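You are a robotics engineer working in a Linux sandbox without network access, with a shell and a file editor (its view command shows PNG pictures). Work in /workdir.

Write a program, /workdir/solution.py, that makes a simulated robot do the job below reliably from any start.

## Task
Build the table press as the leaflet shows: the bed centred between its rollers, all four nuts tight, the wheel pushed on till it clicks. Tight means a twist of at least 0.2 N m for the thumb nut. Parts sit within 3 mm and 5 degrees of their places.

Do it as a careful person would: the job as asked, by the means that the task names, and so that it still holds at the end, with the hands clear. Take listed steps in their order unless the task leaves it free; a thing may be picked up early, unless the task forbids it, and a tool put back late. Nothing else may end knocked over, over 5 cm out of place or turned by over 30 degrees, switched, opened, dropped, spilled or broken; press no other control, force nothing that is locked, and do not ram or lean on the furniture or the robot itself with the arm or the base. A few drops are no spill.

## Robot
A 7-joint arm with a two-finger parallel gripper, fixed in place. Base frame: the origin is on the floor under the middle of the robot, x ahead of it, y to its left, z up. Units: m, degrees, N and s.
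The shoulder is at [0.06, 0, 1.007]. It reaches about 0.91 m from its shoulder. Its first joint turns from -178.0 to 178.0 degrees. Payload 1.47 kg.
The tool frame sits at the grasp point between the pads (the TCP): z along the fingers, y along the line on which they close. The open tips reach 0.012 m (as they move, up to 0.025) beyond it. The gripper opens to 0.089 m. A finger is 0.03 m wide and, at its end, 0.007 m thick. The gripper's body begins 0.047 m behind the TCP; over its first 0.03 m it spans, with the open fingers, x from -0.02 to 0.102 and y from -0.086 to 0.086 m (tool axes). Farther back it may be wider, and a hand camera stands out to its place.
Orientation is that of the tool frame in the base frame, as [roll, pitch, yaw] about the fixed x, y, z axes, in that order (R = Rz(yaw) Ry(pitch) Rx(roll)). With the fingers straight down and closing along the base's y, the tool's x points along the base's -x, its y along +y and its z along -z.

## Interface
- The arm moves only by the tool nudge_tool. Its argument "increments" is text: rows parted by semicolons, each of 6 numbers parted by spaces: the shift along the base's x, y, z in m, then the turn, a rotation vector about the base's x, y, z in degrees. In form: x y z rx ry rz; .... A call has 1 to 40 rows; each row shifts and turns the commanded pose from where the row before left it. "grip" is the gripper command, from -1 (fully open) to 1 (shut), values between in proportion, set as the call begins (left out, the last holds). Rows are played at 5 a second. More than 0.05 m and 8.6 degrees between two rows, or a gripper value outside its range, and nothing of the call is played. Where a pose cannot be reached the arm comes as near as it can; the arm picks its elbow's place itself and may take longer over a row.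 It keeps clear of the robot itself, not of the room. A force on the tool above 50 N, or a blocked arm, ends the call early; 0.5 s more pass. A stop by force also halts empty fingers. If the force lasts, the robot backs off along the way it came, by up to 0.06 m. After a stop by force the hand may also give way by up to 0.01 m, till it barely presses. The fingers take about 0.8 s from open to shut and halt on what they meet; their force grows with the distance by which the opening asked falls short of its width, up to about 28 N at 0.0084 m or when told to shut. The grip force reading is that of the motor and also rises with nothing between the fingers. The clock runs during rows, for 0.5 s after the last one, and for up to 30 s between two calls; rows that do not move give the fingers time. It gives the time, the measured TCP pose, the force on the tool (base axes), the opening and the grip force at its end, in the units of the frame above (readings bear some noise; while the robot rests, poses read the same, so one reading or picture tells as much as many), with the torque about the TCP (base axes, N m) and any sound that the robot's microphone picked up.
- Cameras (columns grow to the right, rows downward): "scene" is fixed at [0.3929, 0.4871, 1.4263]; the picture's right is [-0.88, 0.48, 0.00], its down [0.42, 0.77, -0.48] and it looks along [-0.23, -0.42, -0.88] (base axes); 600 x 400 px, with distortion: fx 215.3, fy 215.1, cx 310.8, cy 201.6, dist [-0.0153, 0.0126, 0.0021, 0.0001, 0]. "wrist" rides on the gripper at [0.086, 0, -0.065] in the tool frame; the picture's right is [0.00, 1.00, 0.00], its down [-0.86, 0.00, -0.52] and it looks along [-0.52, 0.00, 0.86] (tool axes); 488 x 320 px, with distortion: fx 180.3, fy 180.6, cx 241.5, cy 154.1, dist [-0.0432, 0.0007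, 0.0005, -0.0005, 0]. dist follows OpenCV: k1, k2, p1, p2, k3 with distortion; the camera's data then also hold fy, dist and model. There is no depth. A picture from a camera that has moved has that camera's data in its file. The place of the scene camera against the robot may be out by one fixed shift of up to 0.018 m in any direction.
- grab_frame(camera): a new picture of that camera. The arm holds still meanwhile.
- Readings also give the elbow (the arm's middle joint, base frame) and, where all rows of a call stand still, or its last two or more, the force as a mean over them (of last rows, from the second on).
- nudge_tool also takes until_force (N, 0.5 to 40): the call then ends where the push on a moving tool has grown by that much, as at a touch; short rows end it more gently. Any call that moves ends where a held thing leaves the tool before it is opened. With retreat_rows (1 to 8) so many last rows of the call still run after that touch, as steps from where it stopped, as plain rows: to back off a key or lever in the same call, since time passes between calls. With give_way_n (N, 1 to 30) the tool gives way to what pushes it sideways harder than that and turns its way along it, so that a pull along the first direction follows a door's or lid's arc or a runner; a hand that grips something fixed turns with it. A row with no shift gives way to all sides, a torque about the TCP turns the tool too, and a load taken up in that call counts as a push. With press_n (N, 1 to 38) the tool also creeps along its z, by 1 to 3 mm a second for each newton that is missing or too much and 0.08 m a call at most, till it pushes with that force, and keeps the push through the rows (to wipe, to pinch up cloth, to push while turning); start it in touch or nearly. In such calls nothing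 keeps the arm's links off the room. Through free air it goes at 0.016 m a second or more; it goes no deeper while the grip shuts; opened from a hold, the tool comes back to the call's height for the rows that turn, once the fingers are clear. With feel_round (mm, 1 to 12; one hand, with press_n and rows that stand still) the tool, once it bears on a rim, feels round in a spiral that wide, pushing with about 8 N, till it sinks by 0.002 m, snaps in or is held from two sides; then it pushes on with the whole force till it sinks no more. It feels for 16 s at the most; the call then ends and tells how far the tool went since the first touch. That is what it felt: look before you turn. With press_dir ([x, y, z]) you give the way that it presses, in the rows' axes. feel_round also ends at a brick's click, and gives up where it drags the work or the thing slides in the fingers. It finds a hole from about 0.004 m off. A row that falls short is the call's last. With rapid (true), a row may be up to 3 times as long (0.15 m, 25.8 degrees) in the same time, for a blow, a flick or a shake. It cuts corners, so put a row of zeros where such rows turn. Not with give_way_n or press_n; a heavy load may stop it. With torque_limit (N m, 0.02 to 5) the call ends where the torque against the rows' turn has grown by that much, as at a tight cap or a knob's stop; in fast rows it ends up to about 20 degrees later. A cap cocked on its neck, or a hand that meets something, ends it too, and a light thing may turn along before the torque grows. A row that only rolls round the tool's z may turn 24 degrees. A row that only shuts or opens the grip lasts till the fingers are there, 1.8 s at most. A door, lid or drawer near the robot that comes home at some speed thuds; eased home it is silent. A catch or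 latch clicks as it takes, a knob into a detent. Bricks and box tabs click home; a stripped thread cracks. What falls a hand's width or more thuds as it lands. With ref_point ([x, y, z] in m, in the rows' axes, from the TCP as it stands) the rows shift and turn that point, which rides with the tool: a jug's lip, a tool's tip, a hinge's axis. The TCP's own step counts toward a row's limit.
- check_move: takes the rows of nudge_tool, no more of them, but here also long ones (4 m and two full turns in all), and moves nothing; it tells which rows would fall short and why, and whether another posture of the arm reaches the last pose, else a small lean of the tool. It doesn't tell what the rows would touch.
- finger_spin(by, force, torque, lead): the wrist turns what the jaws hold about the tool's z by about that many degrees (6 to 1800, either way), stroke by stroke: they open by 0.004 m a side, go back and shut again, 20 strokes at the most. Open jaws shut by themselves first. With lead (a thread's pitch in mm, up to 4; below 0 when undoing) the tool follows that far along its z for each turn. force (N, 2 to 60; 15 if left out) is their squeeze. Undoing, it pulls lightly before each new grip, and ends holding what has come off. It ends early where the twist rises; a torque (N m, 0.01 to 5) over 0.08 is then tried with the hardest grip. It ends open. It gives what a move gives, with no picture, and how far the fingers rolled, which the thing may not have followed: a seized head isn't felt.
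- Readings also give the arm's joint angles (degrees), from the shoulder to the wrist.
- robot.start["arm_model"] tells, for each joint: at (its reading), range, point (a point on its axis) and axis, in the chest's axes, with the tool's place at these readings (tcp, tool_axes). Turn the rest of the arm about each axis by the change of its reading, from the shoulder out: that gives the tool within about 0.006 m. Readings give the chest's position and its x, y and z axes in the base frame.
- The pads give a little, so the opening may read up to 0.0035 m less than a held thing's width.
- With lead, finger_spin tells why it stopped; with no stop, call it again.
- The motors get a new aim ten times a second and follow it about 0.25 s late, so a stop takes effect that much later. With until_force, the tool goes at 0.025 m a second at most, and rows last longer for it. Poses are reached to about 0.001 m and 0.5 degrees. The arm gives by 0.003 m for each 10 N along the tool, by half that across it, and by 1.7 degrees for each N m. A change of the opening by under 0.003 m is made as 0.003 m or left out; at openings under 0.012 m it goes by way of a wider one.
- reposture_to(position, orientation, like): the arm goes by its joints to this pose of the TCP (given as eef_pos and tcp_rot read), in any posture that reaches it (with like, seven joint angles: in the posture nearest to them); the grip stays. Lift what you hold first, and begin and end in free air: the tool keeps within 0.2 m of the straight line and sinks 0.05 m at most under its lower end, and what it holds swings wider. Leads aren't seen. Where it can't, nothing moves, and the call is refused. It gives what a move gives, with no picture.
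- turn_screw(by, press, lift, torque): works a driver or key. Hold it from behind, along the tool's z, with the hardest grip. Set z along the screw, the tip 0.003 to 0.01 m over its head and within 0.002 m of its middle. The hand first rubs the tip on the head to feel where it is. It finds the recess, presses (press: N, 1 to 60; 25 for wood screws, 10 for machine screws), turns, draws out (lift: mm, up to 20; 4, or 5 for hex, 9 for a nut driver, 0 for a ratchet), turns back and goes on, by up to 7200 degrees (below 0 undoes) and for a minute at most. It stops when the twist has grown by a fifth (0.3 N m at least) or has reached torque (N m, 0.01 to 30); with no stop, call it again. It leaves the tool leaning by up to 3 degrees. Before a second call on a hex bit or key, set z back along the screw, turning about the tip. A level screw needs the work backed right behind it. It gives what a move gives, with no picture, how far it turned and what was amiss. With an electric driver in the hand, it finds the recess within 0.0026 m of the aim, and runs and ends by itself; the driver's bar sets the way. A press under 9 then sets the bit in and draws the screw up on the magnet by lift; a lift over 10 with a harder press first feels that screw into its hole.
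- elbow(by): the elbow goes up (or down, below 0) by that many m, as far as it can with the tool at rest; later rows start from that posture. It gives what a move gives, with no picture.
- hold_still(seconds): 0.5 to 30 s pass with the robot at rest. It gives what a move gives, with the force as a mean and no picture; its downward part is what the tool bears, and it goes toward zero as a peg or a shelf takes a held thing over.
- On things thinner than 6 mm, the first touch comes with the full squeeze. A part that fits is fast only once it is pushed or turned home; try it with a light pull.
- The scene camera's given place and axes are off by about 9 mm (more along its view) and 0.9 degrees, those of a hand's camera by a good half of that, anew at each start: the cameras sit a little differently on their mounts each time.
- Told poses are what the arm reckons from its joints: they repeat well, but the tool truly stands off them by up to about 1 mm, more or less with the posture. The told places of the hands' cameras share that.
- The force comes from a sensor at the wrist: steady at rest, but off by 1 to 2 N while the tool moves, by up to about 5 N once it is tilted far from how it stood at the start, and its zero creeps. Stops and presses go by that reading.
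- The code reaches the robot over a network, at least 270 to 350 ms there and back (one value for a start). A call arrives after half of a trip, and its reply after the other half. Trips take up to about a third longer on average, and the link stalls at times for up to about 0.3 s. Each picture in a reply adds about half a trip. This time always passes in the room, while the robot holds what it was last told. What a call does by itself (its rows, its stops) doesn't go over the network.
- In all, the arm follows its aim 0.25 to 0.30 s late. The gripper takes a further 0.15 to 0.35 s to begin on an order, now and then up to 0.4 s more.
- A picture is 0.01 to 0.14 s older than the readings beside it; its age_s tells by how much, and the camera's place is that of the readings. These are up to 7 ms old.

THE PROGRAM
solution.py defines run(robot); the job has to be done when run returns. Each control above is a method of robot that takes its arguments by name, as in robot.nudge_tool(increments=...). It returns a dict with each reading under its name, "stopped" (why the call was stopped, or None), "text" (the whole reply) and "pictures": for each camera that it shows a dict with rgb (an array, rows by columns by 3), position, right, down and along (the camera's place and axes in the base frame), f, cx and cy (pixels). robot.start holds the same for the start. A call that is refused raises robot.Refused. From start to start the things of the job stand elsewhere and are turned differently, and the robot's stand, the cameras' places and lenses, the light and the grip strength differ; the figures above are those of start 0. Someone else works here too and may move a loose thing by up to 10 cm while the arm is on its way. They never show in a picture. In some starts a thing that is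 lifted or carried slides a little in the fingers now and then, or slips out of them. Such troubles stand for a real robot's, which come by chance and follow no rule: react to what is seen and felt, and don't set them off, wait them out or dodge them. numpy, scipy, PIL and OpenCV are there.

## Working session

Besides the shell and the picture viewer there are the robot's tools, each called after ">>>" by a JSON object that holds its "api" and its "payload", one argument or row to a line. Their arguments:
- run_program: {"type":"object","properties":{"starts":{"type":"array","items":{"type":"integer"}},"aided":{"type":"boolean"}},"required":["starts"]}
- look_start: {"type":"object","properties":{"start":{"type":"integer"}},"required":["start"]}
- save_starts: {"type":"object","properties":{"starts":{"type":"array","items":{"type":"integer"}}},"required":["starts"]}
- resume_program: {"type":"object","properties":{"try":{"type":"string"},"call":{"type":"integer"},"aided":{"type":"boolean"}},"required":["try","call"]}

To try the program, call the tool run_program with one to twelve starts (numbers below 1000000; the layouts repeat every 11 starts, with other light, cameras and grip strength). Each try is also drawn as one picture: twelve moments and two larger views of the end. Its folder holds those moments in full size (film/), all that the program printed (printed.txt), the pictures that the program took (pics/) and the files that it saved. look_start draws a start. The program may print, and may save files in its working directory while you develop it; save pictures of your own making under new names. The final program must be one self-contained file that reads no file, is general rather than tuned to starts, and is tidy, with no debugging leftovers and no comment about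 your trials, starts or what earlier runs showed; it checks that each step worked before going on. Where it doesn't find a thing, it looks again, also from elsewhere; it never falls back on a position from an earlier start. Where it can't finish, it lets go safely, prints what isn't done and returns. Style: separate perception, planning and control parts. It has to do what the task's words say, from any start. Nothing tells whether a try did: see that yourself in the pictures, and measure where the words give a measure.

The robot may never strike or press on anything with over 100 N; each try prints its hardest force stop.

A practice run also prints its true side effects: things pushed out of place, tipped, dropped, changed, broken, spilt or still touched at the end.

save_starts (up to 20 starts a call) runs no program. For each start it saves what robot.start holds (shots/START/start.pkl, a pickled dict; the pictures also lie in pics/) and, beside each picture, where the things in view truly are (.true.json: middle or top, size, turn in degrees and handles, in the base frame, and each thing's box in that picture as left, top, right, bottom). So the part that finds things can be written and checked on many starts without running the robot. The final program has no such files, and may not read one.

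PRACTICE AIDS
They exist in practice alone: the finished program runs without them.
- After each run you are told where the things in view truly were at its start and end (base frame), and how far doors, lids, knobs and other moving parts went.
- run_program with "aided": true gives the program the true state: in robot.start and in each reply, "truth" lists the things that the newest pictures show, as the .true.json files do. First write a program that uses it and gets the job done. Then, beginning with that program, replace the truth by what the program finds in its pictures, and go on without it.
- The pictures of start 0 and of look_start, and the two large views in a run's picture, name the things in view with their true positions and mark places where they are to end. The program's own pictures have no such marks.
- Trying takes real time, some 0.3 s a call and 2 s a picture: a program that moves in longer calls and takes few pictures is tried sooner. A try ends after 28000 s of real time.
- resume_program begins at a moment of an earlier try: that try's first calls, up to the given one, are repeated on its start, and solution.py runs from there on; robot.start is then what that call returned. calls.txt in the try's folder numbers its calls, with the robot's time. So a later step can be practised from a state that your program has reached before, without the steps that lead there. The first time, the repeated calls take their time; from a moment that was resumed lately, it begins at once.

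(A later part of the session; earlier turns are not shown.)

```bash
cd /workdir/dev; cat src/f_plan.py
```

```text
# =============================================================================
# 3. Planning
# =============================================================================

CRUISING_HEIGHT = BENCH_HEIGHT + 0.165      # things are carried above all that may stand on the bench
BACK_OFF = 0.05                             # from where the hand goes straight in to a grasp
NEAR_MISS = 1.2 * MM                        # the least room that the fingers should leave
GRAZING = -2 * MM                           # and the least where a loose part can't be had otherwise
DETOURS = [(0, 0), (0, 0.04), (0.04, 0.09), (0.04, -0.04), (0.08, 0.16), (0.14, 0.24)]     # farther up, and inward
MAST_BEARING = 112                          # where the arm would meet the scene camera's mast
UNREACHABLE = 1000.0


def obstacles(room, *without):
    return BENCH + room.solids(*without).boxed()


def room_left(solids, poses, others, enough=0.03):
    """The room that some solids leave to others at each of many poses."""
    poses = np.reshape(poses, (-1, 4, 4))
    return solids.at_each(poses).gaps(others, enough).reshape(len(poses), len(solids)).min(1)


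class Kinematics:
    """The arm with its elbow up, in the upright plane through the shoulder and the wrist."""

    def __init__(self, model, chest, tool, mast_side):
        self.home, self.limits, self.tool = np.array(model['at']), np.array(model['range']), tool
        self.limits[0, int(mast_side > 0)] = mast_side * MAST_BEARING
        self.points, self.axes = carry(chest, model['point']), unit(model['axis']) @ chest[:3, :3].T
        self.shoulder = self.points[0]

    def chain(self, angles):
        """For rows of joint angles: the tool's poses, and the joints' places and axes."""
        turned = np.radians(np.reshape(angles, (-1, 7)) - self.home)[..., None, None]
        motion, points, axes = np.tile(np.eye(4), (len(turned), 1, 1)), [], []
        for k, (point, axis) in enumerate(zip(self.points, self.axes)):
            points.append(motion[:, :3, :3] @ point + motion[:, :3, 3])
            axes.append(motion[:, :3, :3] @ axis)
            spin = np.zeros((4, 4))
            spin[:3, :3] = np.cross(np.eye(3), axis)
            spin[:3, 3] = np.cross(point, axis)
            motion = motion @ (np.eye(4) + np.sin(turned[:, k]) * spin + (1 - np.cos(turned[:, k])) * (spin @ spin))
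        return motion @ self.tool, np.stack(points, 1), np.stack(axes, 1)

    def solve(self, tools):
        """Joint angles for tool poses, and how awkward each posture is."""
        tools = np.reshape(tools, (-1, 4, 4))
        wrist = tools[:, :3, 3] - 0.25 * tools[:, :3, 2] - self.shoulder
        facing = np.degrees(np.arctan2(wrist[:, 1], wrist[:, 0]))
        roll = np.degrees(np.arctan2(tools[:, 1, 0] + tools[:, 0, 1], tools[:, 0, 0] - tools[:, 1, 1]))
        angles = np.tile([0.0, 15, 0, 85, 0, 70, 0], (len(tools), 1))
        angles[:, 0], angles[:, 6] = facing, wrap(facing - roll)
        free = [0, 1, 3, 4, 5, 6]
        for _ in range(16):
            reached, points, axes = self.chain(angles)
            swing = np.cross(reached[:, :3, :3], tools[:, :3, :3], axis=1).sum(2) / 2
            miss = np.c_[tools[:, :3, 3] - reached[:, :3, 3], 0.3 * swing]
            effect = np.concatenate([np.cross(axes, reached[:, None, :3, 3] - points), 0.3 * axes], 2)[:, free]
            step = np.degrees(np.linalg.solve(effect @ np.swapaxes(effect, 1, 2) + 1e-4 * np.eye(6), effect @ miss[..., None]))[..., 0]
            angles[:, free] += step / np.maximum(np.abs(step).max(1, keepdims=True) / 25, 1)
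        angles[:, 6] = wrap(angles[:, 6])
        elbow, twisted, bent, rolled = angles[:, 3], np.abs(angles[:, 4]), angles[:, 5], np.abs(angles[:, 6])
        excess = np.array([(70 - elbow) / 35, (twisted - 40) / 40, (40 - bent) / 25, (bent - 125) / 25, (rolled - 100) / 45])
        lean = np.degrees(np.arccos(np.clip(-tools[:, 2, 2], -1, 1)))
        awkward = (np.maximum(excess, 0) ** 2).sum(0) + (lean / 45) ** 2
        possible = ((np.linalg.norm(miss, axis=1) < 0.2 * MM) & (elbow > 36) & (bent > 12) & (rolled < 170)
                    & (angles > self.limits[:, 0] + 4).all(1) & (angles < self.limits[:, 1] - 4).all(1))
        return angles, np.where(possible, awkward, UNREACHABLE)

    def forearm_room(self, angles, others):
        """The room that the forearm and the wrist's bend leave, for rows of joint angles."""
        _, points, axes = self.chain(angles)
        along, across = axes[:, 4], axes[:, 5]
        wrists = np.tile(np.eye(4), (len(points), 1, 1))
        wrists[:, :3] = np.stack([np.cross(across, along), across, along, points[:, 4]], -1)
        return room_left(box(100, 100, (-380, 0)) + box(110, 150, 110), wrists, others)

    def outward(self, point):
        return unit((point - self.shoulder) * [1, 1, 0])


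# ---- paths ----

def lowest(solids, tool):
    return -solids.at(tool).extent(-Z)


def eased(rows):
    """Shares of a way of so many rows at full speed, easing in and out."""
    return (1 - np.cos(np.linspace(0, np.pi, int(1.7 * rows) + 3))) / 2


def line(arm, start, goal, step=0.04):
    """Tool poses and joint angles along a straight leg."""
    tools = np.array([blend(start, goal, share) for share in eased(distance(start, goal) / step)])
    return tools, arm.solve(tools)[0]


def swing(arm, start, goal, step=0.04):
    """Tool poses and joint angles along a leg on which all the joints turn evenly."""
    first, last = arm.solve([start, goal])[0]
    tools = arm.chain(np.linspace(first, last, 6))[0]
    rows = sum(max(distance(a, b), angle(a, b) * 0.0053) for a, b in zip(tools, tools[1:])) / step
    angles = first + eased(rows)[:, None] * (last - first)
    return arm.chain(angles)[0], angles


def plan_route(arm, start, goal, body, others):
    """Legs, each a row of tool poses, along which the hand and its load clear everything; or None."""
    def spare(tools, angles):
        return min(room_left(body, tools, others).min(), arm.forearm_room(angles, others).min())

    def ways_up(tool, margin):
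        """Clear ways to the cruising height, as (rank, bend, top): straight up to the bend, and on from there."""
        rise = max(CRUISING_HEIGHT - lowest(body, tool), 0)
        bends = np.array([shift(share * rise * Z) @ tool for share in (0, 0.35, 0.7)])
        tops = np.array([shift((rise + extra) * Z - inward * arm.outward(tool[:3, 3])) @ tool for extra, inward in DETOURS])
        bends = [bend for bend in bends[arm.solve(bends)[1] < UNREACHABLE] if spare(*line(arm, tool, bend, 0.02)) >= margin]
        for rank in np.flatnonzero(arm.solve(tops)[1] < UNREACHABLE):
            clear = (bend for bend in bends or [tool] if spare(*line(arm, bend, tops[rank], 0.02)) >= margin)
            yield from ((rank, bend, tops[rank]) for bend in itertools.islice(clear, 1))

    ends = np.array([spare(tool, arm.solve(tool)[0]) for tool in (start, goal)])
    for caution in (1, 0.4):
        margins = np.minimum(0.015, ends - 0.3 * np.abs(ends) - 1 * MM)
        margins = np.minimum(margins, caution * margins)
        if distance(start, goal) < 0.2 and spare(*swing(arm, start, goal, 0.02)) >= margins.min():
            return [swing(arm, start, goal)[0]]
        pairs = itertools.product(ways_up(start, margins[0]), ways_up(goal, margins[1]))
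        for (_, leaving, up), (_, coming, down) in sorted(pairs, key=lambda pair: pair[0][0] + pair[1][0]):
            if spare(*swing(arm, up, down, 0.02)) >= 0.008 + 0.014 * caution:
                legs = [line(arm, start, leaving), line(arm, leaving, up), swing(arm, up, down),
                        line(arm, down, coming), line(arm, coming, goal)]
                return [tools for tools, angles in legs if np.ptp(angles, axis=0).max() > 0.05]
    return None


# ---- viewpoints ----

def tool_facing(outward, lean, sway=0, roll=0):
    """The tool pointing down, leaning outward and sideways, with its camera rolled from the outer side."""
    side = np.cross(Z, outward)
    return turn(side, -lean) @ turn(outward, sway) @ turn(Z, roll) @ pose(np.c_[outward, -side, -Z])


def survey_poses(arm, mount, round_number):
    """Tool poses from which the camera sweeps the bench; later rounds look from elsewhere."""
    rings = [[(0.45, 27, range(10, 90, 25)), (0.62, 36, range(92, 0, -22))],
             [(0.52, 36, range(-25, 120, 24)), (0.66, 30, range(103, -20, -22))],
             [(0.45, 27, range(-110, 140, 30)), (0.62, 36, range(125, -120, -30))]][round_number]
    poses = []
    for radius, lean, bearings in rings:
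        for bearing in bearings:
            outward = turn(Z, bearing)[:3, 0]
            tool = tool_facing(outward, lean)
            eye = arm.shoulder * [1, 1, 0] + radius * outward + (BENCH_HEIGHT + 0.37) * Z
            poses.append(shift(eye - carry(tool, mount.place[:3, 3])) @ tool)
    return poses


def viewpoints(arm, mount, point, span, body, others, count, avoid=()):
    """Tool poses from which the camera sees a point from well-spread sides."""
    outward, tools = arm.outward(point), []
    for lean, sway, roll, farther in itertools.product((-20, 0, 20, 40, 55), (-25, 0, 25), range(-120, 121, 30), (0, 0.03, 0.06, 0.11)):
        tool = tool_facing(outward, lean, sway, roll)
        tools.append((shift(point - carry(tool @ mount.place, [0, -0.1 * span, span + farther])) @ tool, farther))
    tools, farther = (np.array(column) for column in zip(*tools))
    angles, awkward = arm.solve(tools)
    eyes = (tools @ mount.place)[:, :3, 3]
    sights = unit(eyes - point)
    cost = awkward + 14 * farther + 3 * np.maximum(0.6 - sights[:, 2], 0)
    good = np.flatnonzero(awkward < UNREACHABLE)
    good = good[room_left(body, tools[good], others) > 0.022]
    good = good[arm.forearm_room(angles[good], others) > 0.022]
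    hidden = others.cross(point + 0.02 * sights[good], eyes[good])[:, ~others.grown(3 * MM).cross(point[None], point + 1e-7)[0]]
    cost[good] += 3 * hidden.any(1)
    chosen, taken = [], [unit(eye - point) for eye in avoid]
    while len(chosen) < min(count, len(good)):
        apart = np.degrees(np.arccos(np.clip(sights[good] @ np.reshape(taken, (-1, 3)).T, -1, 1))).min(1, initial=50)
        preference = 0 if taken else 0.3 * np.abs(np.abs(angles[good, 6]) - 60) / 60
        chosen.append(good[(cost[good] + preference + 4 * (1 - apart / 50) ** 2).argmin()])
        taken.append(sights[chosen[-1]])
    return [tools[k] for k in sorted(chosen, key=lambda k: angles[k, 6])]


# ---- grasps ----

ASIDE = np.r_[-48:-15:6, -12:13:3, 18:49:6] * MM        # places of the pads' middle beside that of a patch
BITES = np.r_[4:13:1.5, 15:34:4] * MM                   # and depths of their tips


@dataclass(eq=False)
class GraspFamily:
    """Grasps that differ only in where the pads lie: the tool's poses in the part's frame, and their merits."""
    hold: Hold
    tools: np.ndarray
    shallow: np.ndarray         # a cost for a short bite
    lever: np.ndarray           # from the middle of the contact to the middle of the part
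    span: np.ndarray            # of the contact

    def shallowest(self):
        """The grasp in the middle of the family, with the shortest bite."""
        axes = self.tools[0, :3, :3]
        places = self.tools[:, :3, 3] @ axes
        return pose(axes, axes @ [*places[:, :2].mean(0), places[:, 2].min()])


def opened(width, gap=4 * MM):
    return round(min(width + 2 * gap, WIDEST), 4)


def going_in(tools):
    """Poses along the hand's straight way in to each of some grasps."""
    return np.array([tools @ shift(0, 0, -back) for back in (0, 0.012, 0.03, BACK_OFF)])


@functools.lru_cache(None)
def grasp_families(part):
    families, own = [], part.shape.solids.boxed()
    for hold, side, slant in itertools.product(part.holds, SIDES, np.arange(0, 360, 7.5 if part in (WHEEL, BLOCK) else 15)):
        ahead = turn(hold.axis, slant)[:3, :3] @ (X if hold.axis[2] else -Z)
        axes = np.c_[np.cross(side * hold.axis, ahead), side * hold.axis, ahead]
        spots = np.vstack([centre + list(itertools.product(*(spread(h, 1.5 * MM) for h in half * (hold.axis < 1))))
                           for centre, half in zip(hold.patch.centre, hold.patch.half)]) @ axes
        across, level, deep = spots.T
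        rows = []
        for x, bite in itertools.product(across.mean() + ASIDE, BITES):
            under = np.abs(across - x) < 14 * MM
            tip = deep[under].min(initial=1) + bite
            touched = spots[under & (deep < tip - 1 * MM)]
            if len(touched) >= 6:
                tool = pose(axes, axes @ [x, level.mean(), tip - tip_reach(hold.width)])
                aside = (touched[:, 0].mean() - x) / (12 * MM)
                rows.append((tool, hold.cost + (5 * MM / bite) ** 2 + 0.3 * aside ** 2,
                             part.shape.centroid - axes @ touched.mean(0), np.linalg.norm(touched.std(0))))
        tools, shallow, lever, span = (np.array(column) for column in zip(*rows))
        fits = room_left(hand(opened(hold.width)), going_in(tools), own, 0.003).reshape(4, -1).min(0) > NEAR_MISS
        fits &= room_left(hand(opened(hold.width, 1 * MM)), tools, own, 0.003) > 0.5 * MM
        if fits.any():
            families.append(GraspFamily(hold, tools[fits], shallow[fits], lever[fits], span[fits]))
    return families


def equal_poses(part, where, round_about=None):
    """All the poses, in steps of 15 degrees for what is round, that place a part as one pose does."""
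    axis = part.round_about if round_about is None else round_about
    if axis is None:
        return np.array([where @ t for t in part.alike])
    flips = [t for t in part.alike if angle_of(t[:3, :3] @ axis, axis) > 90] + [pose()]
    return np.array([where @ t @ turn(axis, a) for t in flips for a in range(0, 360, 15)])


@dataclass(eq=False)
class Station:
    """Where a part is taken or put: its equal poses, and the straight way along which it leaves or comes."""
    poses: np.ndarray
    way: np.ndarray
    others: Solids
    exact: bool = False         # no grasp in which the part may swivel
    spun: bool = False          # only grasps along the part's axis

    def __post_init__(self):
        self.known, self.served = {}, {}

    def reachable(self, arm, families):
        """For each family of grasps, the poses that the arm can serve, as (awkwardness, index), best first."""
        new = [family for family in families if family not in self.served]
        if new:
            tools = self.poses[None] @ np.array([family.shallowest for family in new])[:, None]
            allowed = np.array([family.hold.exact or not self.exact for family in new])
            downward = np.nonzero((tools[..., 2, 2] < (-0.99 if self.spun else -0.3)) & allowed[:, None])
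            awkward = np.full(tools.shape[:2], UNREACHABLE)
            if len(downward[0]):
                awkward[downward] = arm.solve(tools[downward])[1]
            for family, row in zip(new, awkward):
                self.served[family] = sorted((cost, k) for k, cost in enumerate(row) if cost < UNREACHABLE)
        return [self.served[family] for family in families]

    def costs(self, part, family, k):
        """What each grasp of a family costs at one of the poses, for lack of room and for the twist of the weight."""
        if (family, k) not in self.known:
            where, least = self.poses[k], NEAR_MISS if self.exact else GRAZING
            tools = where @ family.tools
            spare = room_left(hand(opened(family.hold.width)), tools, self.others, 0.005)
            if self.spun:
                spare[np.linalg.norm(family.tools[:, :2, 3], axis=1) > 1 * MM] = least
            free = np.flatnonzero(spare > least)
            if len(free):
                poses = [*going_in(tools[free])[1:], *(shift(self.way * share) @ tools[free] for share in (0.3, 0.6, 1))]
                along = room_left(hand(opened(family.hold.width)), np.array(poses), self.others, 0.005).reshape(len(poses), -1)
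                spare[free] = np.minimum(spare[free], along.min(0))
            lever = np.abs(np.cross(family.lever, where[2, :3]) @ family.tools[0, :3, 1])
            twisting = (0.15 + part.weight) * (lever + 4 * MM) / family.span
            cramped = 0.4 * (1 - spare / 0.005) ** 2 + np.where(spare < NEAR_MISS, 6 + 2 * (NEAR_MISS - spare) / MM, 0)
            self.known[family, k] = np.where(spare > least, twisting + cramped, UNREACHABLE)
        return self.known[family, k]

    def serves(self, arm, tools):
        """For each of some grasps, whether the arm can go in to it and along the way."""
        angles, awkward = arm.solve([tools, tools @ shift(0, 0, -BACK_OFF), shift(self.way) @ tools])
        good = (awkward < UNREACHABLE) & (arm.forearm_room(angles, self.others) > 0.008)
        return good.reshape(3, -1).all(0) & (np.ptp(angles[:, 6].reshape(3, -1), axis=0) < 90)


@dataclass(eq=False)
class Transfer:
    """How a part is taken from one pose to another."""
    cost: float
    hold: Hold
    grasp: np.ndarray
    source: np.ndarray
    target: np.ndarray
    lift: np.ndarray


def plan_transfer(arm, part, source, target, shunned=(), families=None, limit=30.0):
    """The best one grasp that serves two stations, but for tool poses that are shunned; or None."""
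    def is_shunned(take):
        return any(angle(take, tool) < 10 and distance(take, tool) < 0.01 for tool in shunned)

    families = grasp_families(part) if families is None else families
    options = [(take + put, family, i, j)
               for family, takes, puts in zip(families, source.reachable(arm, families), target.reachable(arm, families))
               for (take, i), (put, j) in itertools.product(takes, puts)]
    best = None
    for awkward, family, i, j in sorted(options, key=lambda option: option[0]):
        if awkward > limit - 0.3:
            break
        costs = awkward + family.shallow + source.costs(part, family, i)
        if costs.min() < limit:
            costs = costs + target.costs(part, family, j)
        cheap = [k for k in np.argsort(costs)[:24] if costs[k] < limit and not is_shunned(source.poses[i] @ family.tools[k])]
        if cheap:
            served = source.serves(arm, source.poses[i] @ family.tools[cheap]) & target.serves(arm, target.poses[j] @ family.tools[cheap])
            if served.any():
                k = cheap[served.argmax()]
                best, limit = Transfer(costs[k], family.hold, family.tools[k], source.poses[i], target.poses[j], source.way), costs[k]
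    return best


def taking(part, where, others):
    """The station of a loose part, which is lifted till it is clear of what is round it."""
    rises = np.arange(0.03, 0.135, 0.01)
    clear = room_left(part.shape.solids, [shift(rise * Z) @ where for rise in rises], others) > 0.5 * MM
    return Station(equal_poses(part, where), rises[clear.argmax()] * Z, others)


def seating(seat, press, others):
    poses = equal_poses(seat.part, press.target(seat), Z if seat.part is WHEEL else None)
    return Station(poses, press.way(seat) * (seat.entry + 0.007), others, True, seat.part is NUT)


def staging_spots(arm, room, thing):
    """A few bare places on the bench within easy reach, the best first."""
    cells = room.cells.reshape(-1, 2)
    taken = room.solids(thing).grown(4 * MM).contain(at_height(cells, 4 * MM))
    free = room.bare & ~taken.reshape(room.bare.shape)
    margin = cv2.distanceTransform(free.astype(np.uint8), cv2.DIST_L2, 5).ravel() * CELL
    reach = np.linalg.norm(cells - arm.shoulder[:2], axis=1)
    merit = np.minimum(margin, thing.part.shape.radius + 0.045) - 0.25 * np.maximum(np.abs(reach - 0.5) - 0.08, 0)
    merit[margin < 0.7 * thing.part.shape.radius + 6 * MM] = -1
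    spots = []
    while len(spots) < 3 and merit.max() > -1:
        spots.append(cells[merit.argmax()])
        merit[np.linalg.norm(cells - spots[-1], axis=1) < 0.12] = -1
    return spots


def plan_staging(arm, room, thing, target, shunned=()):
    """The first of two or three transfers by which a part reaches its target over a bare place, and their cost."""
    part, others = thing.part, obstacles(room, thing)
    source, best = taking(part, thing.pose, others), (None, UNREACHABLE)

    def stations(spot, ups):
        poses = [shift(*spot, BENCH_HEIGHT) @ lying for lying in lying_poses(part, ups)[::4]]
        spare = room_left(part.shape.solids, np.array(poses), room.solids(thing))
        return [taking(part, where, others) for where, gap in zip(poses, spare) if gap > 5 * MM]

    def cheapest(start, middles, onward, avoid=()):
        firsts = [(plan_transfer(arm, part, start, middle, avoid), middle) for middle in middles]
        found = (None, UNREACHABLE)
        for first, middle in sorted((pair for pair in firsts if pair[0]), key=lambda pair: pair[0].cost):
            if first.cost + 3 < found[1]:
                found = min(found, (first, first.cost + onward(middle)), key=lambda pair: pair[1])
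        return found

    def home(station):
        transfer = plan_transfer(arm, part, station, target)
        return transfer.cost if transfer else UNREACHABLE

    for spot in staging_spots(arm, room, thing):
        upright = stations(spot, [Z])
        found = cheapest(source, upright, home, shunned)
        if found[1] > 10 and angle_of(thing.pose[:3, 2], Z) > 45:
            sideways = stations(spot, [up for up in part.ups if up[2] == 0])
            found = min(found, cheapest(source, sideways, lambda station: 2 + cheapest(station, upright, home)[1], shunned),
                        key=lambda pair: pair[1])
        best = min(best, found, key=lambda pair: pair[1])
        if best[1] < 12:
            break
    return best


def plan_tumble(arm, room, thing, shunned=()):
    """The transfer that leaves a part on a bare place as nearly upright as can be, to fall the rest of the way; or None."""
    part, others = thing.part, obstacles(room, thing)
    source, families = taking(part, thing.pose, others), grasp_families(part)
    families = [family for family, takes in zip(families, source.reachable(arm, families))
                if any(source.costs(part, family, k).min() < UNREACHABLE for _, k in takes)]
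    for spot, limit, tilt in itertools.product(staging_spots(arm, room, thing)[:2], (16, 30), range(0, 181, 15)):
        ups = [carry(turn(Z, azimuth) @ turn(X, tilt), Z) for azimuth in range(0, 360, 45 if tilt % 180 else 360)]
        poses = np.array([shift(*spot, BENCH_HEIGHT) @ lying for lying in lying_poses(part, ups)[::4]])
        poses = poses[room_left(part.shape.solids, poses, room.solids(thing)) > 5 * MM]
        transfer = plan_transfer(arm, part, source, Station(poses, 0.03 * Z, others), shunned, families, limit)
        if transfer:
            return transfer
    return None


def plan_fetch(arm, room, thing, target, shunned=()):
    """The next transfer that brings a thing nearer to its target, and whether it ends there; or None."""
    direct = plan_transfer(arm, thing.part, taking(thing.part, thing.pose, obstacles(room, thing)), target, shunned)
    if direct is None or direct.cost > 6:
        staged, cost = plan_staging(arm, room, thing, target, shunned)
        if staged and (direct is None or cost < direct.cost):
            return staged, False
    return (direct, True) if direct else (plan_tumble(arm, room, thing, shunned), False)


def plan_parking(arm, room, thing, held, body):
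    """A pose on a bare place in which a thing can be set down as it is held; or None."""
    others = obstacles(room, thing)
    for spot in staging_spots(arm, room, thing):
        poses = np.array([shift(*spot, BENCH_HEIGHT) @ turn(Z, yaw) @ lying_poses(thing.part, [up])[0]
                          for up in thing.part.ups[:thing.part.usual_ups] for yaw in range(0, 360, 15)])
        poses = np.array([nearest_alike(thing.part, where, turn(Z, heading(where[:3, 0]) - heading(thing.pose[:3, 0])) @ thing.pose)
                          for where in poses])
        tools = poses @ inverse(held)
        cost = arm.solve(tools)[1] + 40 * (room_left(body, tools, others) < 0.5 * MM)
        cost += 40 * (room_left(thing.part.shape.solids, poses, room.solids(thing)) < 4 * MM)
        if cost.min() < 40:
            return poses[cost.argmin()]
    return None


def plan_elbow_room(arm, room, press, tool, body):
    """Poses along which the hand can draw the press till the wheel's seat is within its reach; none if it already is."""
    start, seat = press.base.pose, SEATS[-1]
    finished = joined([BASE.shape.solids] + [other.part.shape.solids.at(other.place) for other in SEATS[:-1]]).boxed()
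    staying, loose = BENCH + solids_of(room.all(LEAFLET, BOARD)), room.solids(*press.things)
    sources = [taking(WHEEL, wheel.pose, staying) for wheel in room.all(WHEEL)]
    moves = sorted(itertools.product((0, -0.025, -0.045, -0.065, -0.085), (0, 0.02, -0.02), (0, 14, -14, 27, -27)),
                   key=lambda move: np.hypot(*move[:2]) + abs(move[2]) * MM)
    best = (UNREACHABLE, [])
    for source, (x, y, yaw) in itertools.product(sources, moves):
        where = start @ shift(x, y, 0) @ turn(Z, yaw)
        path = straight(start, where, 3 * MM, 1.5) if x or y or yaw else []
        effort = 4 * bool(path) + 40 * np.hypot(x, y)
        if effort + 3 > best[0]:
            break
        if path:
            tools = np.array(path) @ inverse(start) @ tool
            if (room_left(BASE.shape.solids, path[1:], loose).min() < min(4 * MM, room_left(BASE.shape.solids, start, loose)[0])
                    or room_left(body, tools, loose).min() < 4 * MM or arm.solve(tools)[1].max() > 10
                    or room.inside_edge(BASE.shape.solids.at(where).centre).min() < 0.025):
                continue
        target = Station(equal_poses(WHEEL, where @ seat.place, Z), where[:3, :3] @ seat.way * (seat.entry + 0.012),
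                         staying.grown(2 * MM) + finished.at(where), True)
        transfer = plan_transfer(arm, WHEEL, source, target)
        if transfer and transfer.cost + effort < best[0]:
            best = (transfer.cost + effort, path)
    return best[1]


def search_pattern(directions):
    """Shifts, the smallest first, among which a part that has missed a gap finds it."""
    if len(directions) == 1:
        return [directions[0] * side * step * 0.6 * MM for step in range(1, 6) for side in SIDES]
    rings = ((0.8, 6), (1.6, 12), (2.5, 16))
    return [radius * MM * (np.cos(a) * directions[0] + np.sin(a) * directions[1])
            for radius, count in rings for a in np.arange(count) * 2 * np.pi / count]
```

```bash
cd /workdir/dev; cat src/g_control.py; cat hooks.py
```

```text
# =============================================================================
# 4. Control
# =============================================================================

GIVE = 0.15 * MM        # per newton across the tool
GIVE_TURNING = 1.7      # degrees per newton metre
TIGHT = 0.35            # N m, with a margin over what the leaflet asks
LEAD = 1.6              # mm by which the hand sinks for each turn of a nut


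class Setback(Exception):
    """A move or a check failed; the step may be tried again."""


def tool_pose(reply):
    return pose(Rotation.from_euler('xyz', reply['tcp_rot'], degrees=True).as_matrix(), reply['eef_pos'])


def rows_through(poses):
    steps = (np.r_[b[:3, 3] - a[:3, 3], np.degrees(rotation_vector(b[:3, :3] @ a[:3, :3].T))] for a, b in zip(poses, poses[1:]))
    return '; '.join(' '.join(f'{value:.6f}' for value in step) for step in steps)


def squared(seen, planned):
    """How a thing sits once the pads have squared it: as planned across them, and as it was seen along them."""
    motion = seen @ inverse(planned)
    return shift((carry(motion, PADS) - PADS) * [1, 0, 1]) @ turn(Y, np.degrees(rotation_vector(motion)[1]), PADS) @ planned


@dataclass(eq=False)
class Load:
    """A thing in the fingers."""
    thing: Thing
    pose: np.ndarray        # in the tool's frame
    width: float

    def __post_init__(self):
        self.expected = self.pose

    def update(self, view, screen=Solids()):
        """Sees how the thing sits now. Small changes count as errors of the view and don't add up."""
        part = self.thing.part
        self.pose = measure_held(part, self.expected, view, screen).pose
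        self.thing.pose = view.tool @ self.pose
        off, turned = mismatch(part, self.pose, self.expected)
        if off > 1.3 * MM or turned > 2:
            self.expected = self.pose

    def tool_for(self, where):
        return where @ inverse(self.pose)


class Arm:
    """The robot's controls, with its latest readings."""

    def __init__(self, robot):
        self.robot, self.load, self.dropped = robot, None, None
        self.shut = self.clicked = False
        start = robot.start
        self.read(start)
        chest = pose(np.transpose(start['chest axes']), start['chest position'])
        self.model = Kinematics(start['arm_model'], chest, self.tool, np.sign(start['pictures']['scene']['position'][1]))
        self.mount = Mount(inverse(self.tool) @ camera_pose(start['pictures']['wrist']))

    def call(self, control, **arguments):
        try:
            return getattr(self.robot, control)(**arguments)
        except self.robot.Refused as refusal:
            raise Setback(f'the robot refused a move ({refusal})') from None

    def read(self, reply):
        self.tool, self.angles = tool_pose(reply), np.array(reply['joint angles'])
        self.force, self.moment = np.array(reply['wrist_force']), np.array(reply['moment'])
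        self.opening = round(float(np.clip(reply['gripper_width'], 0, WIDEST)), 4)
        self.stopped = reply['stopped']
        self.clicked |= bool(re.search(r'heard:.*(snap|click)', reply['text']))
        if self.load:
            self.load.thing.pose = self.tool @ self.load.pose

    @property
    def carried(self):
        return self.load.thing.part.shape.solids.at(self.load.pose) if self.load else Solids()

    @property
    def body(self):
        """The hand and its load, in the tool's frame."""
        return hand(self.opening) + self.carried.boxed()

    def picture(self):
        picture = self.call('grab_frame', camera='wrist')['pictures']['wrist']
        return View(picture, self.mount, self.tool[:3, 3], self.opening, self.carried)

    def play(self, poses, **options):
        """Leads the tool through poses and lets it come to rest. Tells whether it got through without a stop."""
        poses = [self.tool, *(step for a, b in zip([self.tool, *poses], poses) for step in straight(a, b, 0.048, 8.4)), poses[-1]]
        for k in range(0, len(poses) - 1, 40):
            self.read(self.call('nudge_tool', increments=rows_through(poses[k:k + 41]), **options))
            if self.load and self.opening < self.load.width - 3 * MM:
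                self.lose_hold()
            if self.stopped:
                return False
        return True

    def lose_hold(self):
        """The fingers have closed further: either the load is gone, or they have it by a thinner place."""
        load, self.load = self.load, None
        self.rest()
        if self.opening < 3 * MM:
            self.dropped = load.thing
            raise Setback(f'the {load.thing.part.name} slipped out of the fingers')
        load.width, self.load = self.opening, load
        raise Setback(f'the {load.thing.part.name} has shifted in the fingers')

    def go(self, goal, step=0.012, force=12):
        """Goes straight to a pose, unless it meets something."""
        return self.play(straight(self.tool, goal, step), until_force=force)

    def rest(self):
        """Stands still, so that the force reads true."""
        self.play([self.tool] * 3)

    def repose(self, tool):
        """Goes to a pose by the joints, ending with the elbow up."""
        self.read(self.call('reposture_to', position=tool[:3, 3].tolist(), like=self.model.solve(tool)[0][0].tolist(),
                            orientation=Rotation.from_matrix(tool[:3, :3]).as_euler('xyz', degrees=True).tolist()))

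    def travel(self, goal, others):
        """Goes to a pose round the obstacles, feeling its way where it comes down among them."""
        legs = plan_route(self.model, self.tool, goal, self.body, others)
        if legs is None:
            raise Setback('no clear way for the hand')
        for tools in legs:
            heights = [lowest(self.body, tool) for tool in tools]
            low = min(heights) < CRUISING_HEIGHT - 0.03 and heights[-1] < heights[0] + 0.03
            if not self.play(tools[1:], **({'until_force': 12} if low else {})):
                cramped = 'body' in self.stopped
                self.go(shift(0.03 * Z) @ self.tool, force=25)
                if cramped:
                    self.repose(shift(0.12 * Z) @ self.tool)
                raise Setback('the hand met something on its way')
            if abs(self.angles[2]) > 40 and heights[-1] > CRUISING_HEIGHT - 0.005:
                with contextlib.suppress(Setback):
                    self.repose(shift(0.04 * Z) @ self.tool)
        if distance(self.tool, goal) > 3 * MM or angle(self.tool, goal) > 1.5:
            self.go(goal)
        if distance(self.tool, goal) > 6 * MM or angle(self.tool, goal) > 3:
            raise Setback('the arm fell short')

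    def set_opening(self, opening):
        self.load, self.shut = None, opening == 0
        self.read(self.call('nudge_tool', increments='0 0 0 0 0 0', grip=1 - 2 * opening / WIDEST))

    def grip(self, thing, hold, grasp):
        """Shuts the fingers on a thing, and checks by their opening that they have it."""
        seen = inverse(self.tool) @ thing.pose
        self.set_opening(0)
        self.rest()
        slack = 3 * MM if hold.exact else 12 * MM
        if not hold.width - 3 * MM - slack < self.opening < hold.width + slack:
            raise Setback(f'the fingers missed the {thing.part.name}')
        self.load = Load(thing, squared(seen, inverse(grasp)), self.opening)

    def give_way(self, way, free_force, free_moment):
        """Yields to what pushes the tool across a way, or twists it."""
        self.rest()
        force, moment = self.force - free_force, self.moment - free_moment
        force = force - way * (force @ way)
        self.play([twist(np.r_[GIVE * force, np.radians(GIVE_TURNING) * moment], self.tool[:3, 3]) @ self.tool])

    def slide_to(self, wanted):
        """Slides the load, which rests on something level, to a pose."""
        for _ in range(4):
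            where = self.load.thing.pose
            off, yaw = (wanted - where)[:3, 3] * [1, 1, 0], wrap(heading(wanted[:3, 0]) - heading(where[:3, 0]))
            if np.linalg.norm(off) < 0.4 * MM or not self.go(shift(off) @ turn(Z, yaw, where[:3, 3]) @ self.tool, 1 * MM, 20):
                break

    def relax(self):
        """Takes back a level push, so that nothing springs when the fingers open."""
        self.rest()
        if np.linalg.norm(self.force[:2]) > 3:
            self.play([shift(GIVE * self.force * [1, 1, 0]) @ self.tool])

    def feel_for_gap(self, way, shifts):
        """From a touch on a rim, taps round about. Tells whether the load sank in somewhere."""
        touch = self.tool
        for offset in shifts:
            above = shift(1.5 * MM * way + offset) @ touch
            self.play([shift((above[:3, 3] - self.tool[:3, 3]) @ way * way) @ self.tool, above])
            self.go(shift(-4.5 * MM * way) @ above, 0.8 * MM, 3)
            if (touch[:3, 3] - self.tool[:3, 3]) @ way > 2 * MM:
                return True
        return False

    def spin(self, degrees):
        """Turns the nut between the fingers, following it along its thread. Tells whether it came tight."""
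        self.load, self.shut = None, False
        self.read(self.call('finger_spin', by=degrees, force=15, torque=TIGHT, lead=LEAD * np.sign(degrees)))
        return 'torque' in (self.stopped or '')


# ---- DEV HOOKS ----
import pickle, time, traceback, json, os
np.set_printoptions(precision=2, suppress=True, linewidth=200)
CFG = json.load(open('/workdir/dev/cfg.json'))
LOGF = open('log.txt', 'w'); NCALL = [0]; VIEWS = []; T0 = time.time(); JOB = [None]; CPU0 = time.process_time()
ALLP = [LEAFLET, BASE, BOARD, BED, FRAME, WHEEL, FELTED_ROLLER, BARE_ROLLER, BAR, NUT, BLOCK]
def L(*a): print('[%d]' % NCALL[0], *a, file=LOGF, flush=True)
def dpose(a, b):
    return np.r_[(b[:3, 3] - a[:3, 3]) @ a[:3, :3] * 1e3, np.degrees(rotation_vector(a[:3, :3].T @ b[:3, :3]))].round(2)
TRUTH = []
def truth_of(t):
    c = [x for x in TRUTH if x['name'].split()[-1] == t.part.name.split()[-1] and 'centre' in x]
    if not c: return ''
    x = min(c, key=lambda x: np.linalg.norm(x['centre'] - t.middle))
    return 'TRUE d%s tilt %s' % (((x['centre'] - t.middle) * 1e3).round().astype(int), x.get('tilt'))
class Spy:
    def __init__(s, r): s.r, s.start, s.Refused = r, r.start, r.Refused
    def __getattr__(s, n):
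        def f(**k):
            out = getattr(s.r, n)(**k); NCALL[0] += 1
            if n == 'grab_frame' and out.get('truth'): TRUTH[:] = out['truth']
            if n != 'grab_frame':
                rows = k.get('increments', '').count(';') + 1
                extra = [l for l in out['text'].split('\n') if not l.startswith(('time', 'eef_pos', 'tcp_rot', 'wrist_force', 'moment', 'gripper_', 'joint', 'elbow', 'chest'))]
                L('  .', n[:5], rows, {a: (round(b, 3) if isinstance(b, float) else b) for a, b in k.items() if a not in ('increments', 'position', 'orientation', 'like')}, 't%.0f' % out['time'],
                  (np.array(out['eef_pos']) * 1e3).round(1), 'F', np.array(out['wrist_force']), 'M', np.array(out['moment']), 'w%.1f' % (out['gripper_width'] * 1e3), 'j3 %.0f j7 %.0f' % (out['joint angles'][2], out['joint angles'][6]), ' | '.join(extra))
            return out
        return f
def wrap_(owner, name, after=None, before=None):
    g = globals(); f = getattr(owner, name) if owner else g[name]
    def w(*a, **k):
        pre = before(*a, **k) if before else None
        r = f(*a, **k)
        if after: after(r, pre, *a, **k)
        return r
    setattr(owner, name, w) if owner else g.__setitem__(name, w)
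def things_(room): return [(ALLP.index(t.part) if t.part in ALLP else tuple(t.part.shape.solids.half[0]), t.pose.copy(), t.score) for t in room.things]
def onpic(v, pre, arm):
    v.index = len(VIEWS); j = JOB[0]
    VIEWS.append(dict(call=NCALL[0], pos=arm.tool[:3, 3].copy(), opening=arm.opening, load=arm.load and (ALLP.index(arm.load.thing.part), arm.load.pose.copy()),
                      mount=(arm.mount.told, arm.mount.place.copy(), arm.mount.neutral), things=j.room and things_(j.room)))
wrap_(Arm, 'picture', onpic)
def ix(views): return 'v' + ','.join(str(v.index) for v in views)
EVENTS = []
def ev(kind, views, items): EVENTS.append((kind, [v.index for v in views], [(ALLP.index(p), T.copy()) for p, T in items]))
wrap_(None, 'recognise', lambda r, pre, t, vs, room, *a: (L('recognise', t.part.name, r, ix(vs), 'score %.2f' % (t.score - 1), 'at', t.middle * 1e3, 'up', t.pose[2, :3], 'moved', (t.middle - pre) * 1e3, truth_of(t)), ev('rec', vs, [(t.part, t.pose)])), lambda t, *a: t.middle)
wrap_(None, 'still_there', lambda r, pre, t, v, room: (L('still_there', ix([v]), None if r is None else dpose(t.pose, r)), ev('still', [v], [(t.part, t.pose if r is None else r)])))
wrap_(None, 'measure_held', lambda r, pre, p, e, v, scr: (L('held', ix([v]), 'sup %.2f n %d' % (r.support, r.count), 'SLID' if r.play[0] > 1 else '', 'd', (carry(r.pose, p.shape.middle) - carry(e, p.shape.middle)) * 1e3, np.degrees(rotation_vector(r.pose[:3, :3] @ e[:3, :3].T))), ev('held', [v], [(p, v.tool @ r.pose)])))
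wrap_(Press, 'follow', lambda r, pre, p, vs, room: (L('follow', ix(vs), r, dpose(pre, p.base.pose), 'z %.1f' % (p.base.pose[2, 3] * 1e3)), ev('follow', vs, [(t.part, t.pose) for t in p.things])), lambda p, *a: p.base.pose.copy())
def rel_(p, seat): return (carry(inverse(p.base.pose), p.fitted[seat].middle) - carry(seat.place, seat.part.shape.middle)) * 1e3
wrap_(Press, 'refine', lambda r, pre, p, seat, vs, room, play: (L('refine', seat.part.name, ix(vs), 'sup %.2f' % r, 'off', pre, '->', rel_(p, seat), 'ang %.1f' % p.misfit(seat)[2]), ev('refine', vs, [(seat.part, p.fitted[seat].pose)])), lambda p, seat, *a: rel_(p, seat))
wrap_(None, 'calibrate', lambda r, pre, b, vs, s: L('calibrate', 'sup %.2f' % r, ix(vs), dpose(vs[0].mount.told, vs[0].mount.place), b.pose[:3, 3] * 1e3, heading(b.pose[:3, 0])))
wrap_(None, 'take_stock', lambda r, pre, room, vs: L('stock', r, ' | '.join('%s %.2f %s' % (t.part.name.split()[-1], t.score, (t.middle[:2] * 1e3).round().astype(int)) for t in room.things)))
def onplan(r, pre, arm, room, thing, *a):
    t, final = r
    L('plan', thing.part.name, 'final' if final else 'STAGED', t and 'cost %.1f w%.0f tip %s lean %.0f/%.0f' % (t.cost, t.hold.width * 1e3, (carry(t.grasp, [0, 0, tip_reach(t.hold.width)]) * 1e3).round(), *[angle_of((T @ t.grasp)[:3, 2], -Z) for T in (t.source, t.target)]), '%.1fs' % (time.time() - pre))
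wrap_(None, 'plan_fetch', onplan, lambda *a: time.time())
wrap_(Arm, 'feel_for_gap', lambda r, pre, arm, way, sh: L('FELT', r, 'after', (NCALL[0] - pre[1]) // 2, 'taps; shift in tool', dpose(pre[0], arm.tool)[:3]), lambda arm, *a: (arm.tool, NCALL[0]))
wrap_(Arm, 'give_way', before=lambda *a: L('BINDS'))
wrap_(Job, 'slide_in', lambda r, pre, j, seat, goal, *a: L('slid in', r, seat.part.name, 'end off goal (base axes)', (j.arm.tool[:3, 3] - goal[:3, 3]) @ j.press.base.pose[:3, :3] * 1e3, 'ang %.1f' % angle(goal, j.arm.tool)))
wrap_(Job, 'search_for', lambda r, pre, j, p: L('SEARCHED', p.name, '->', r.part.name, r.middle * 1e3, 'up', r.pose[2, :3], 'score %.2f' % (r.score - 1), truth_of(r)))
wrap_(None, 'sightings', lambda r, pre, p, vs, spot, rad, room: L('sightings', ix(vs[-5:]), spot * 1e3, rad, ' | '.join('%.2f %s' % (t.score, (t.middle * 1e3).round().astype(int)) for t in r[:5])))
def _free(j):
    e = __import__('sys').exc_info()[1]
    if not isinstance(e, Setback): L('Error', traceback.format_exc())
wrap_(Job, 'free_hand', before=_free)
_si = Setback.__init__
def _init(self, *a): L('SETBACK', *a); _si(self, *a)
Setback.__init__ = _init
class Halt(BaseException): pass
class Skip(BaseException): pass
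def snap(j, step, seat=None):
    if seat is None: return L('=== ' + step.__name__)
    k = SEATS.index(seat); L('=== seat', k, seat.part.name, 'real %.0fs cpu %.0fs' % (time.time() - T0, time.process_time() - CPU0))
    if j.arm.load is None and not os.path.exists('state%d.pkl' % k):
        m, K = j.arm.mount, j.arm.model
        pickle.dump(dict(call=NCALL[0], mount=vars(m), model=vars(K), room=(j.room.cells, j.room.bare, None), things=things_(j.room),
                         fitted={SEATS.index(s): j.room.things.index(t) for s, t in j.press.fitted.items()}), open('state%d.pkl' % k, 'wb'))
    if k >= CFG.get('stop', 99): raise Halt()
    if CFG.get('skipnuts') and seat.part is NUT: raise Skip()
wrap_(Job, 'persist', before=snap)
wrap_(Job, 'secure', lambda r, pre, j, seat, g: L('SEATED', seat.part.name, rel_(j.press, seat).round(1), 'ang %.1f' % j.press.misfit(seat)[2]))
wrap_(Job, 'centre_bed', before=lambda j, t: L('NOTE bed', rel_(j.press, BED_SEAT).round(1)))
wrap_(None, 'plan_elbow_room', lambda r, pre, a, room, p, *x: r and L('NOTE drag', dpose(p.base.pose, r[-1])))
wrap_(Press, 'find_again', lambda r, pre, p, vs, room: L('NOTE find_again', r, ix(vs), dpose(pre, p.base.pose)), lambda p, *a: p.base.pose.copy())
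DROP = dict(pending=False, budget=None, rng=None)
if CFG.get('drops'):
    TRIES = 4
    def _arm_drop(legs, pre, *a):
        if DROP['pending'] and legs and JOB[0].arm.load:
            DROP['budget'] = DROP['rng'].uniform(0.03, 0.97) * sum(distance(p, q) for leg in legs for p, q in zip(leg, leg[1:])); DROP['pending'] = False
    wrap_(None, 'plan_route', _arm_drop)
    _play = Arm.play
    def play(self, poses, **o):
        if DROP['budget'] is None or not self.load: return _play(self, poses, **o)
        cum = np.cumsum([distance(p, q) for p, q in zip([self.tool, *poses], poses)])
        if cum[-1] < DROP['budget']:
            DROP['budget'] -= cum[-1]; return _play(self, poses, **o)
        k = int(np.argmax(cum >= DROP['budget'])); DROP['budget'] = None
        if k: _play(self, poses[:k])
        rest = [self.tool, *poses[k:k + 3]]; rest = [rest[0], *(s for p, q in zip(rest, rest[1:]) for s in straight(p, q, 0.048, 8.4))]
        L('NOTE DROP', self.load.thing.part.name, 'at', (self.load.thing.middle * 1e3).round(), 'in base', (carry(inverse(JOB[0].press.base.pose), self.load.thing.middle) * 1e3).round())
        self.read(self.call('nudge_tool', increments=rows_through(rest), grip=1 - 2 * min(self.load.width + 0.007, WIDEST) / WIDEST))
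        self.read(self.call('nudge_tool', increments='0 0 0 0 0 0', grip=1))
        if self.opening < self.load.width - 3 * MM: self.lose_hold()
        return _play(self, poses[k + 2:] or poses[-1:], **o)
    Arm.play = play
    def tighten(self, seat):
        self.arm.spin(400); self.let_go(); self.press.fitted[seat].pose = self.press.target(seat); self.sound(seat)
    Job.tighten = tighten
    _home = Press.is_home
    Press.is_home = lambda p, seat: seat.part is NUT or _home(p, seat)
    def build(self):
        DROP['rng'] = np.random.default_rng(CFG['drops'] + int(abs(self.arm.angles).sum() * 1000))
        if self.press is None: self.persist(self.survey)
        for seat in SEATS[len(self.done):]:
            k = SEATS.index(seat)
            if any(c not in self.press.fitted for c in seat.carriers): continue
            DROP['pending'], DROP['budget'] = DROP['rng'].random() < CFG.get('odds', {}).get(str(k), 1), None
            try: self.persist(self.fit, seat); self.done.append(seat)
            except Setback: L('NOTE GAVE UP', k, seat.part.name); print('GAVE UP', k); self.press.fitted.pop(seat, None); self.arm.dropped = None
        DROP['pending'] = False
        if BED_SEAT in self.press.fitted: self.persist(self.finish)
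    Job.build = build
def restore(robot, f):
    s = pickle.load(open(f, 'rb')); NCALL[0] = s['call']
    a = Arm.__new__(Arm); a.robot, a.load, a.dropped, a.clicked, a.shut = robot, None, None, False, False
    a.model = Kinematics.__new__(Kinematics); vars(a.model).update(s['model']); a.mount = Mount(np.eye(4)); vars(a.mount).update(s['mount'])
    a.read(robot.start if 'eef_pos' in robot.start else robot.hold_still(seconds=0.5))
    keep = Arm.__init__; Arm.__init__ = lambda self, r: vars(self).update(vars(a)); j = Job(robot); Arm.__init__ = keep
    j.room = Room.__new__(Room); j.room.cells, j.room.bare, _ = s['room']; j.room.inland = inland(j.room.bare); j.room.things = [Thing(ALLP[k] if isinstance(k, int) else Part('clutter', Shape([box(*(np.array(k[:2]) * 2e3), (0, 70))], spacing=20), {}), T, c) for k, T, c in s['things']]
    j.press = Press(j.room.all(BASE)[0]); j.press.fitted = {SEATS[k]: j.room.things[i] for k, i in s['fitted'].items()}; j.done = list(j.press.fitted)
    return j
def run(robot):
    robot = Spy(robot)
    j = JOB[0] = restore(robot, CFG['resume']) if CFG.get('resume') else Job(robot)
    try:
        if CFG.get('exec'): exec(open(CFG['exec']).read(), dict(globals(), j=j, arm=j.arm, robot=robot))
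        else:
            try: j.build()
            except Skip: j.done = SEATS[:13]; j.build()
            print('BUILT')
    except Halt: pass
    except Exception as e:
        L('Error', traceback.format_exc()); print('EXC', repr(e)[:200])
    L('end real %.0fs cpu %.0fs rss %d MB' % (time.time() - T0, time.process_time() - CPU0, __import__('resource').getrusage(0).ru_maxrss // 1024))
    pickle.dump((VIEWS, EVENTS), open('views.pkl', 'wb'))
```

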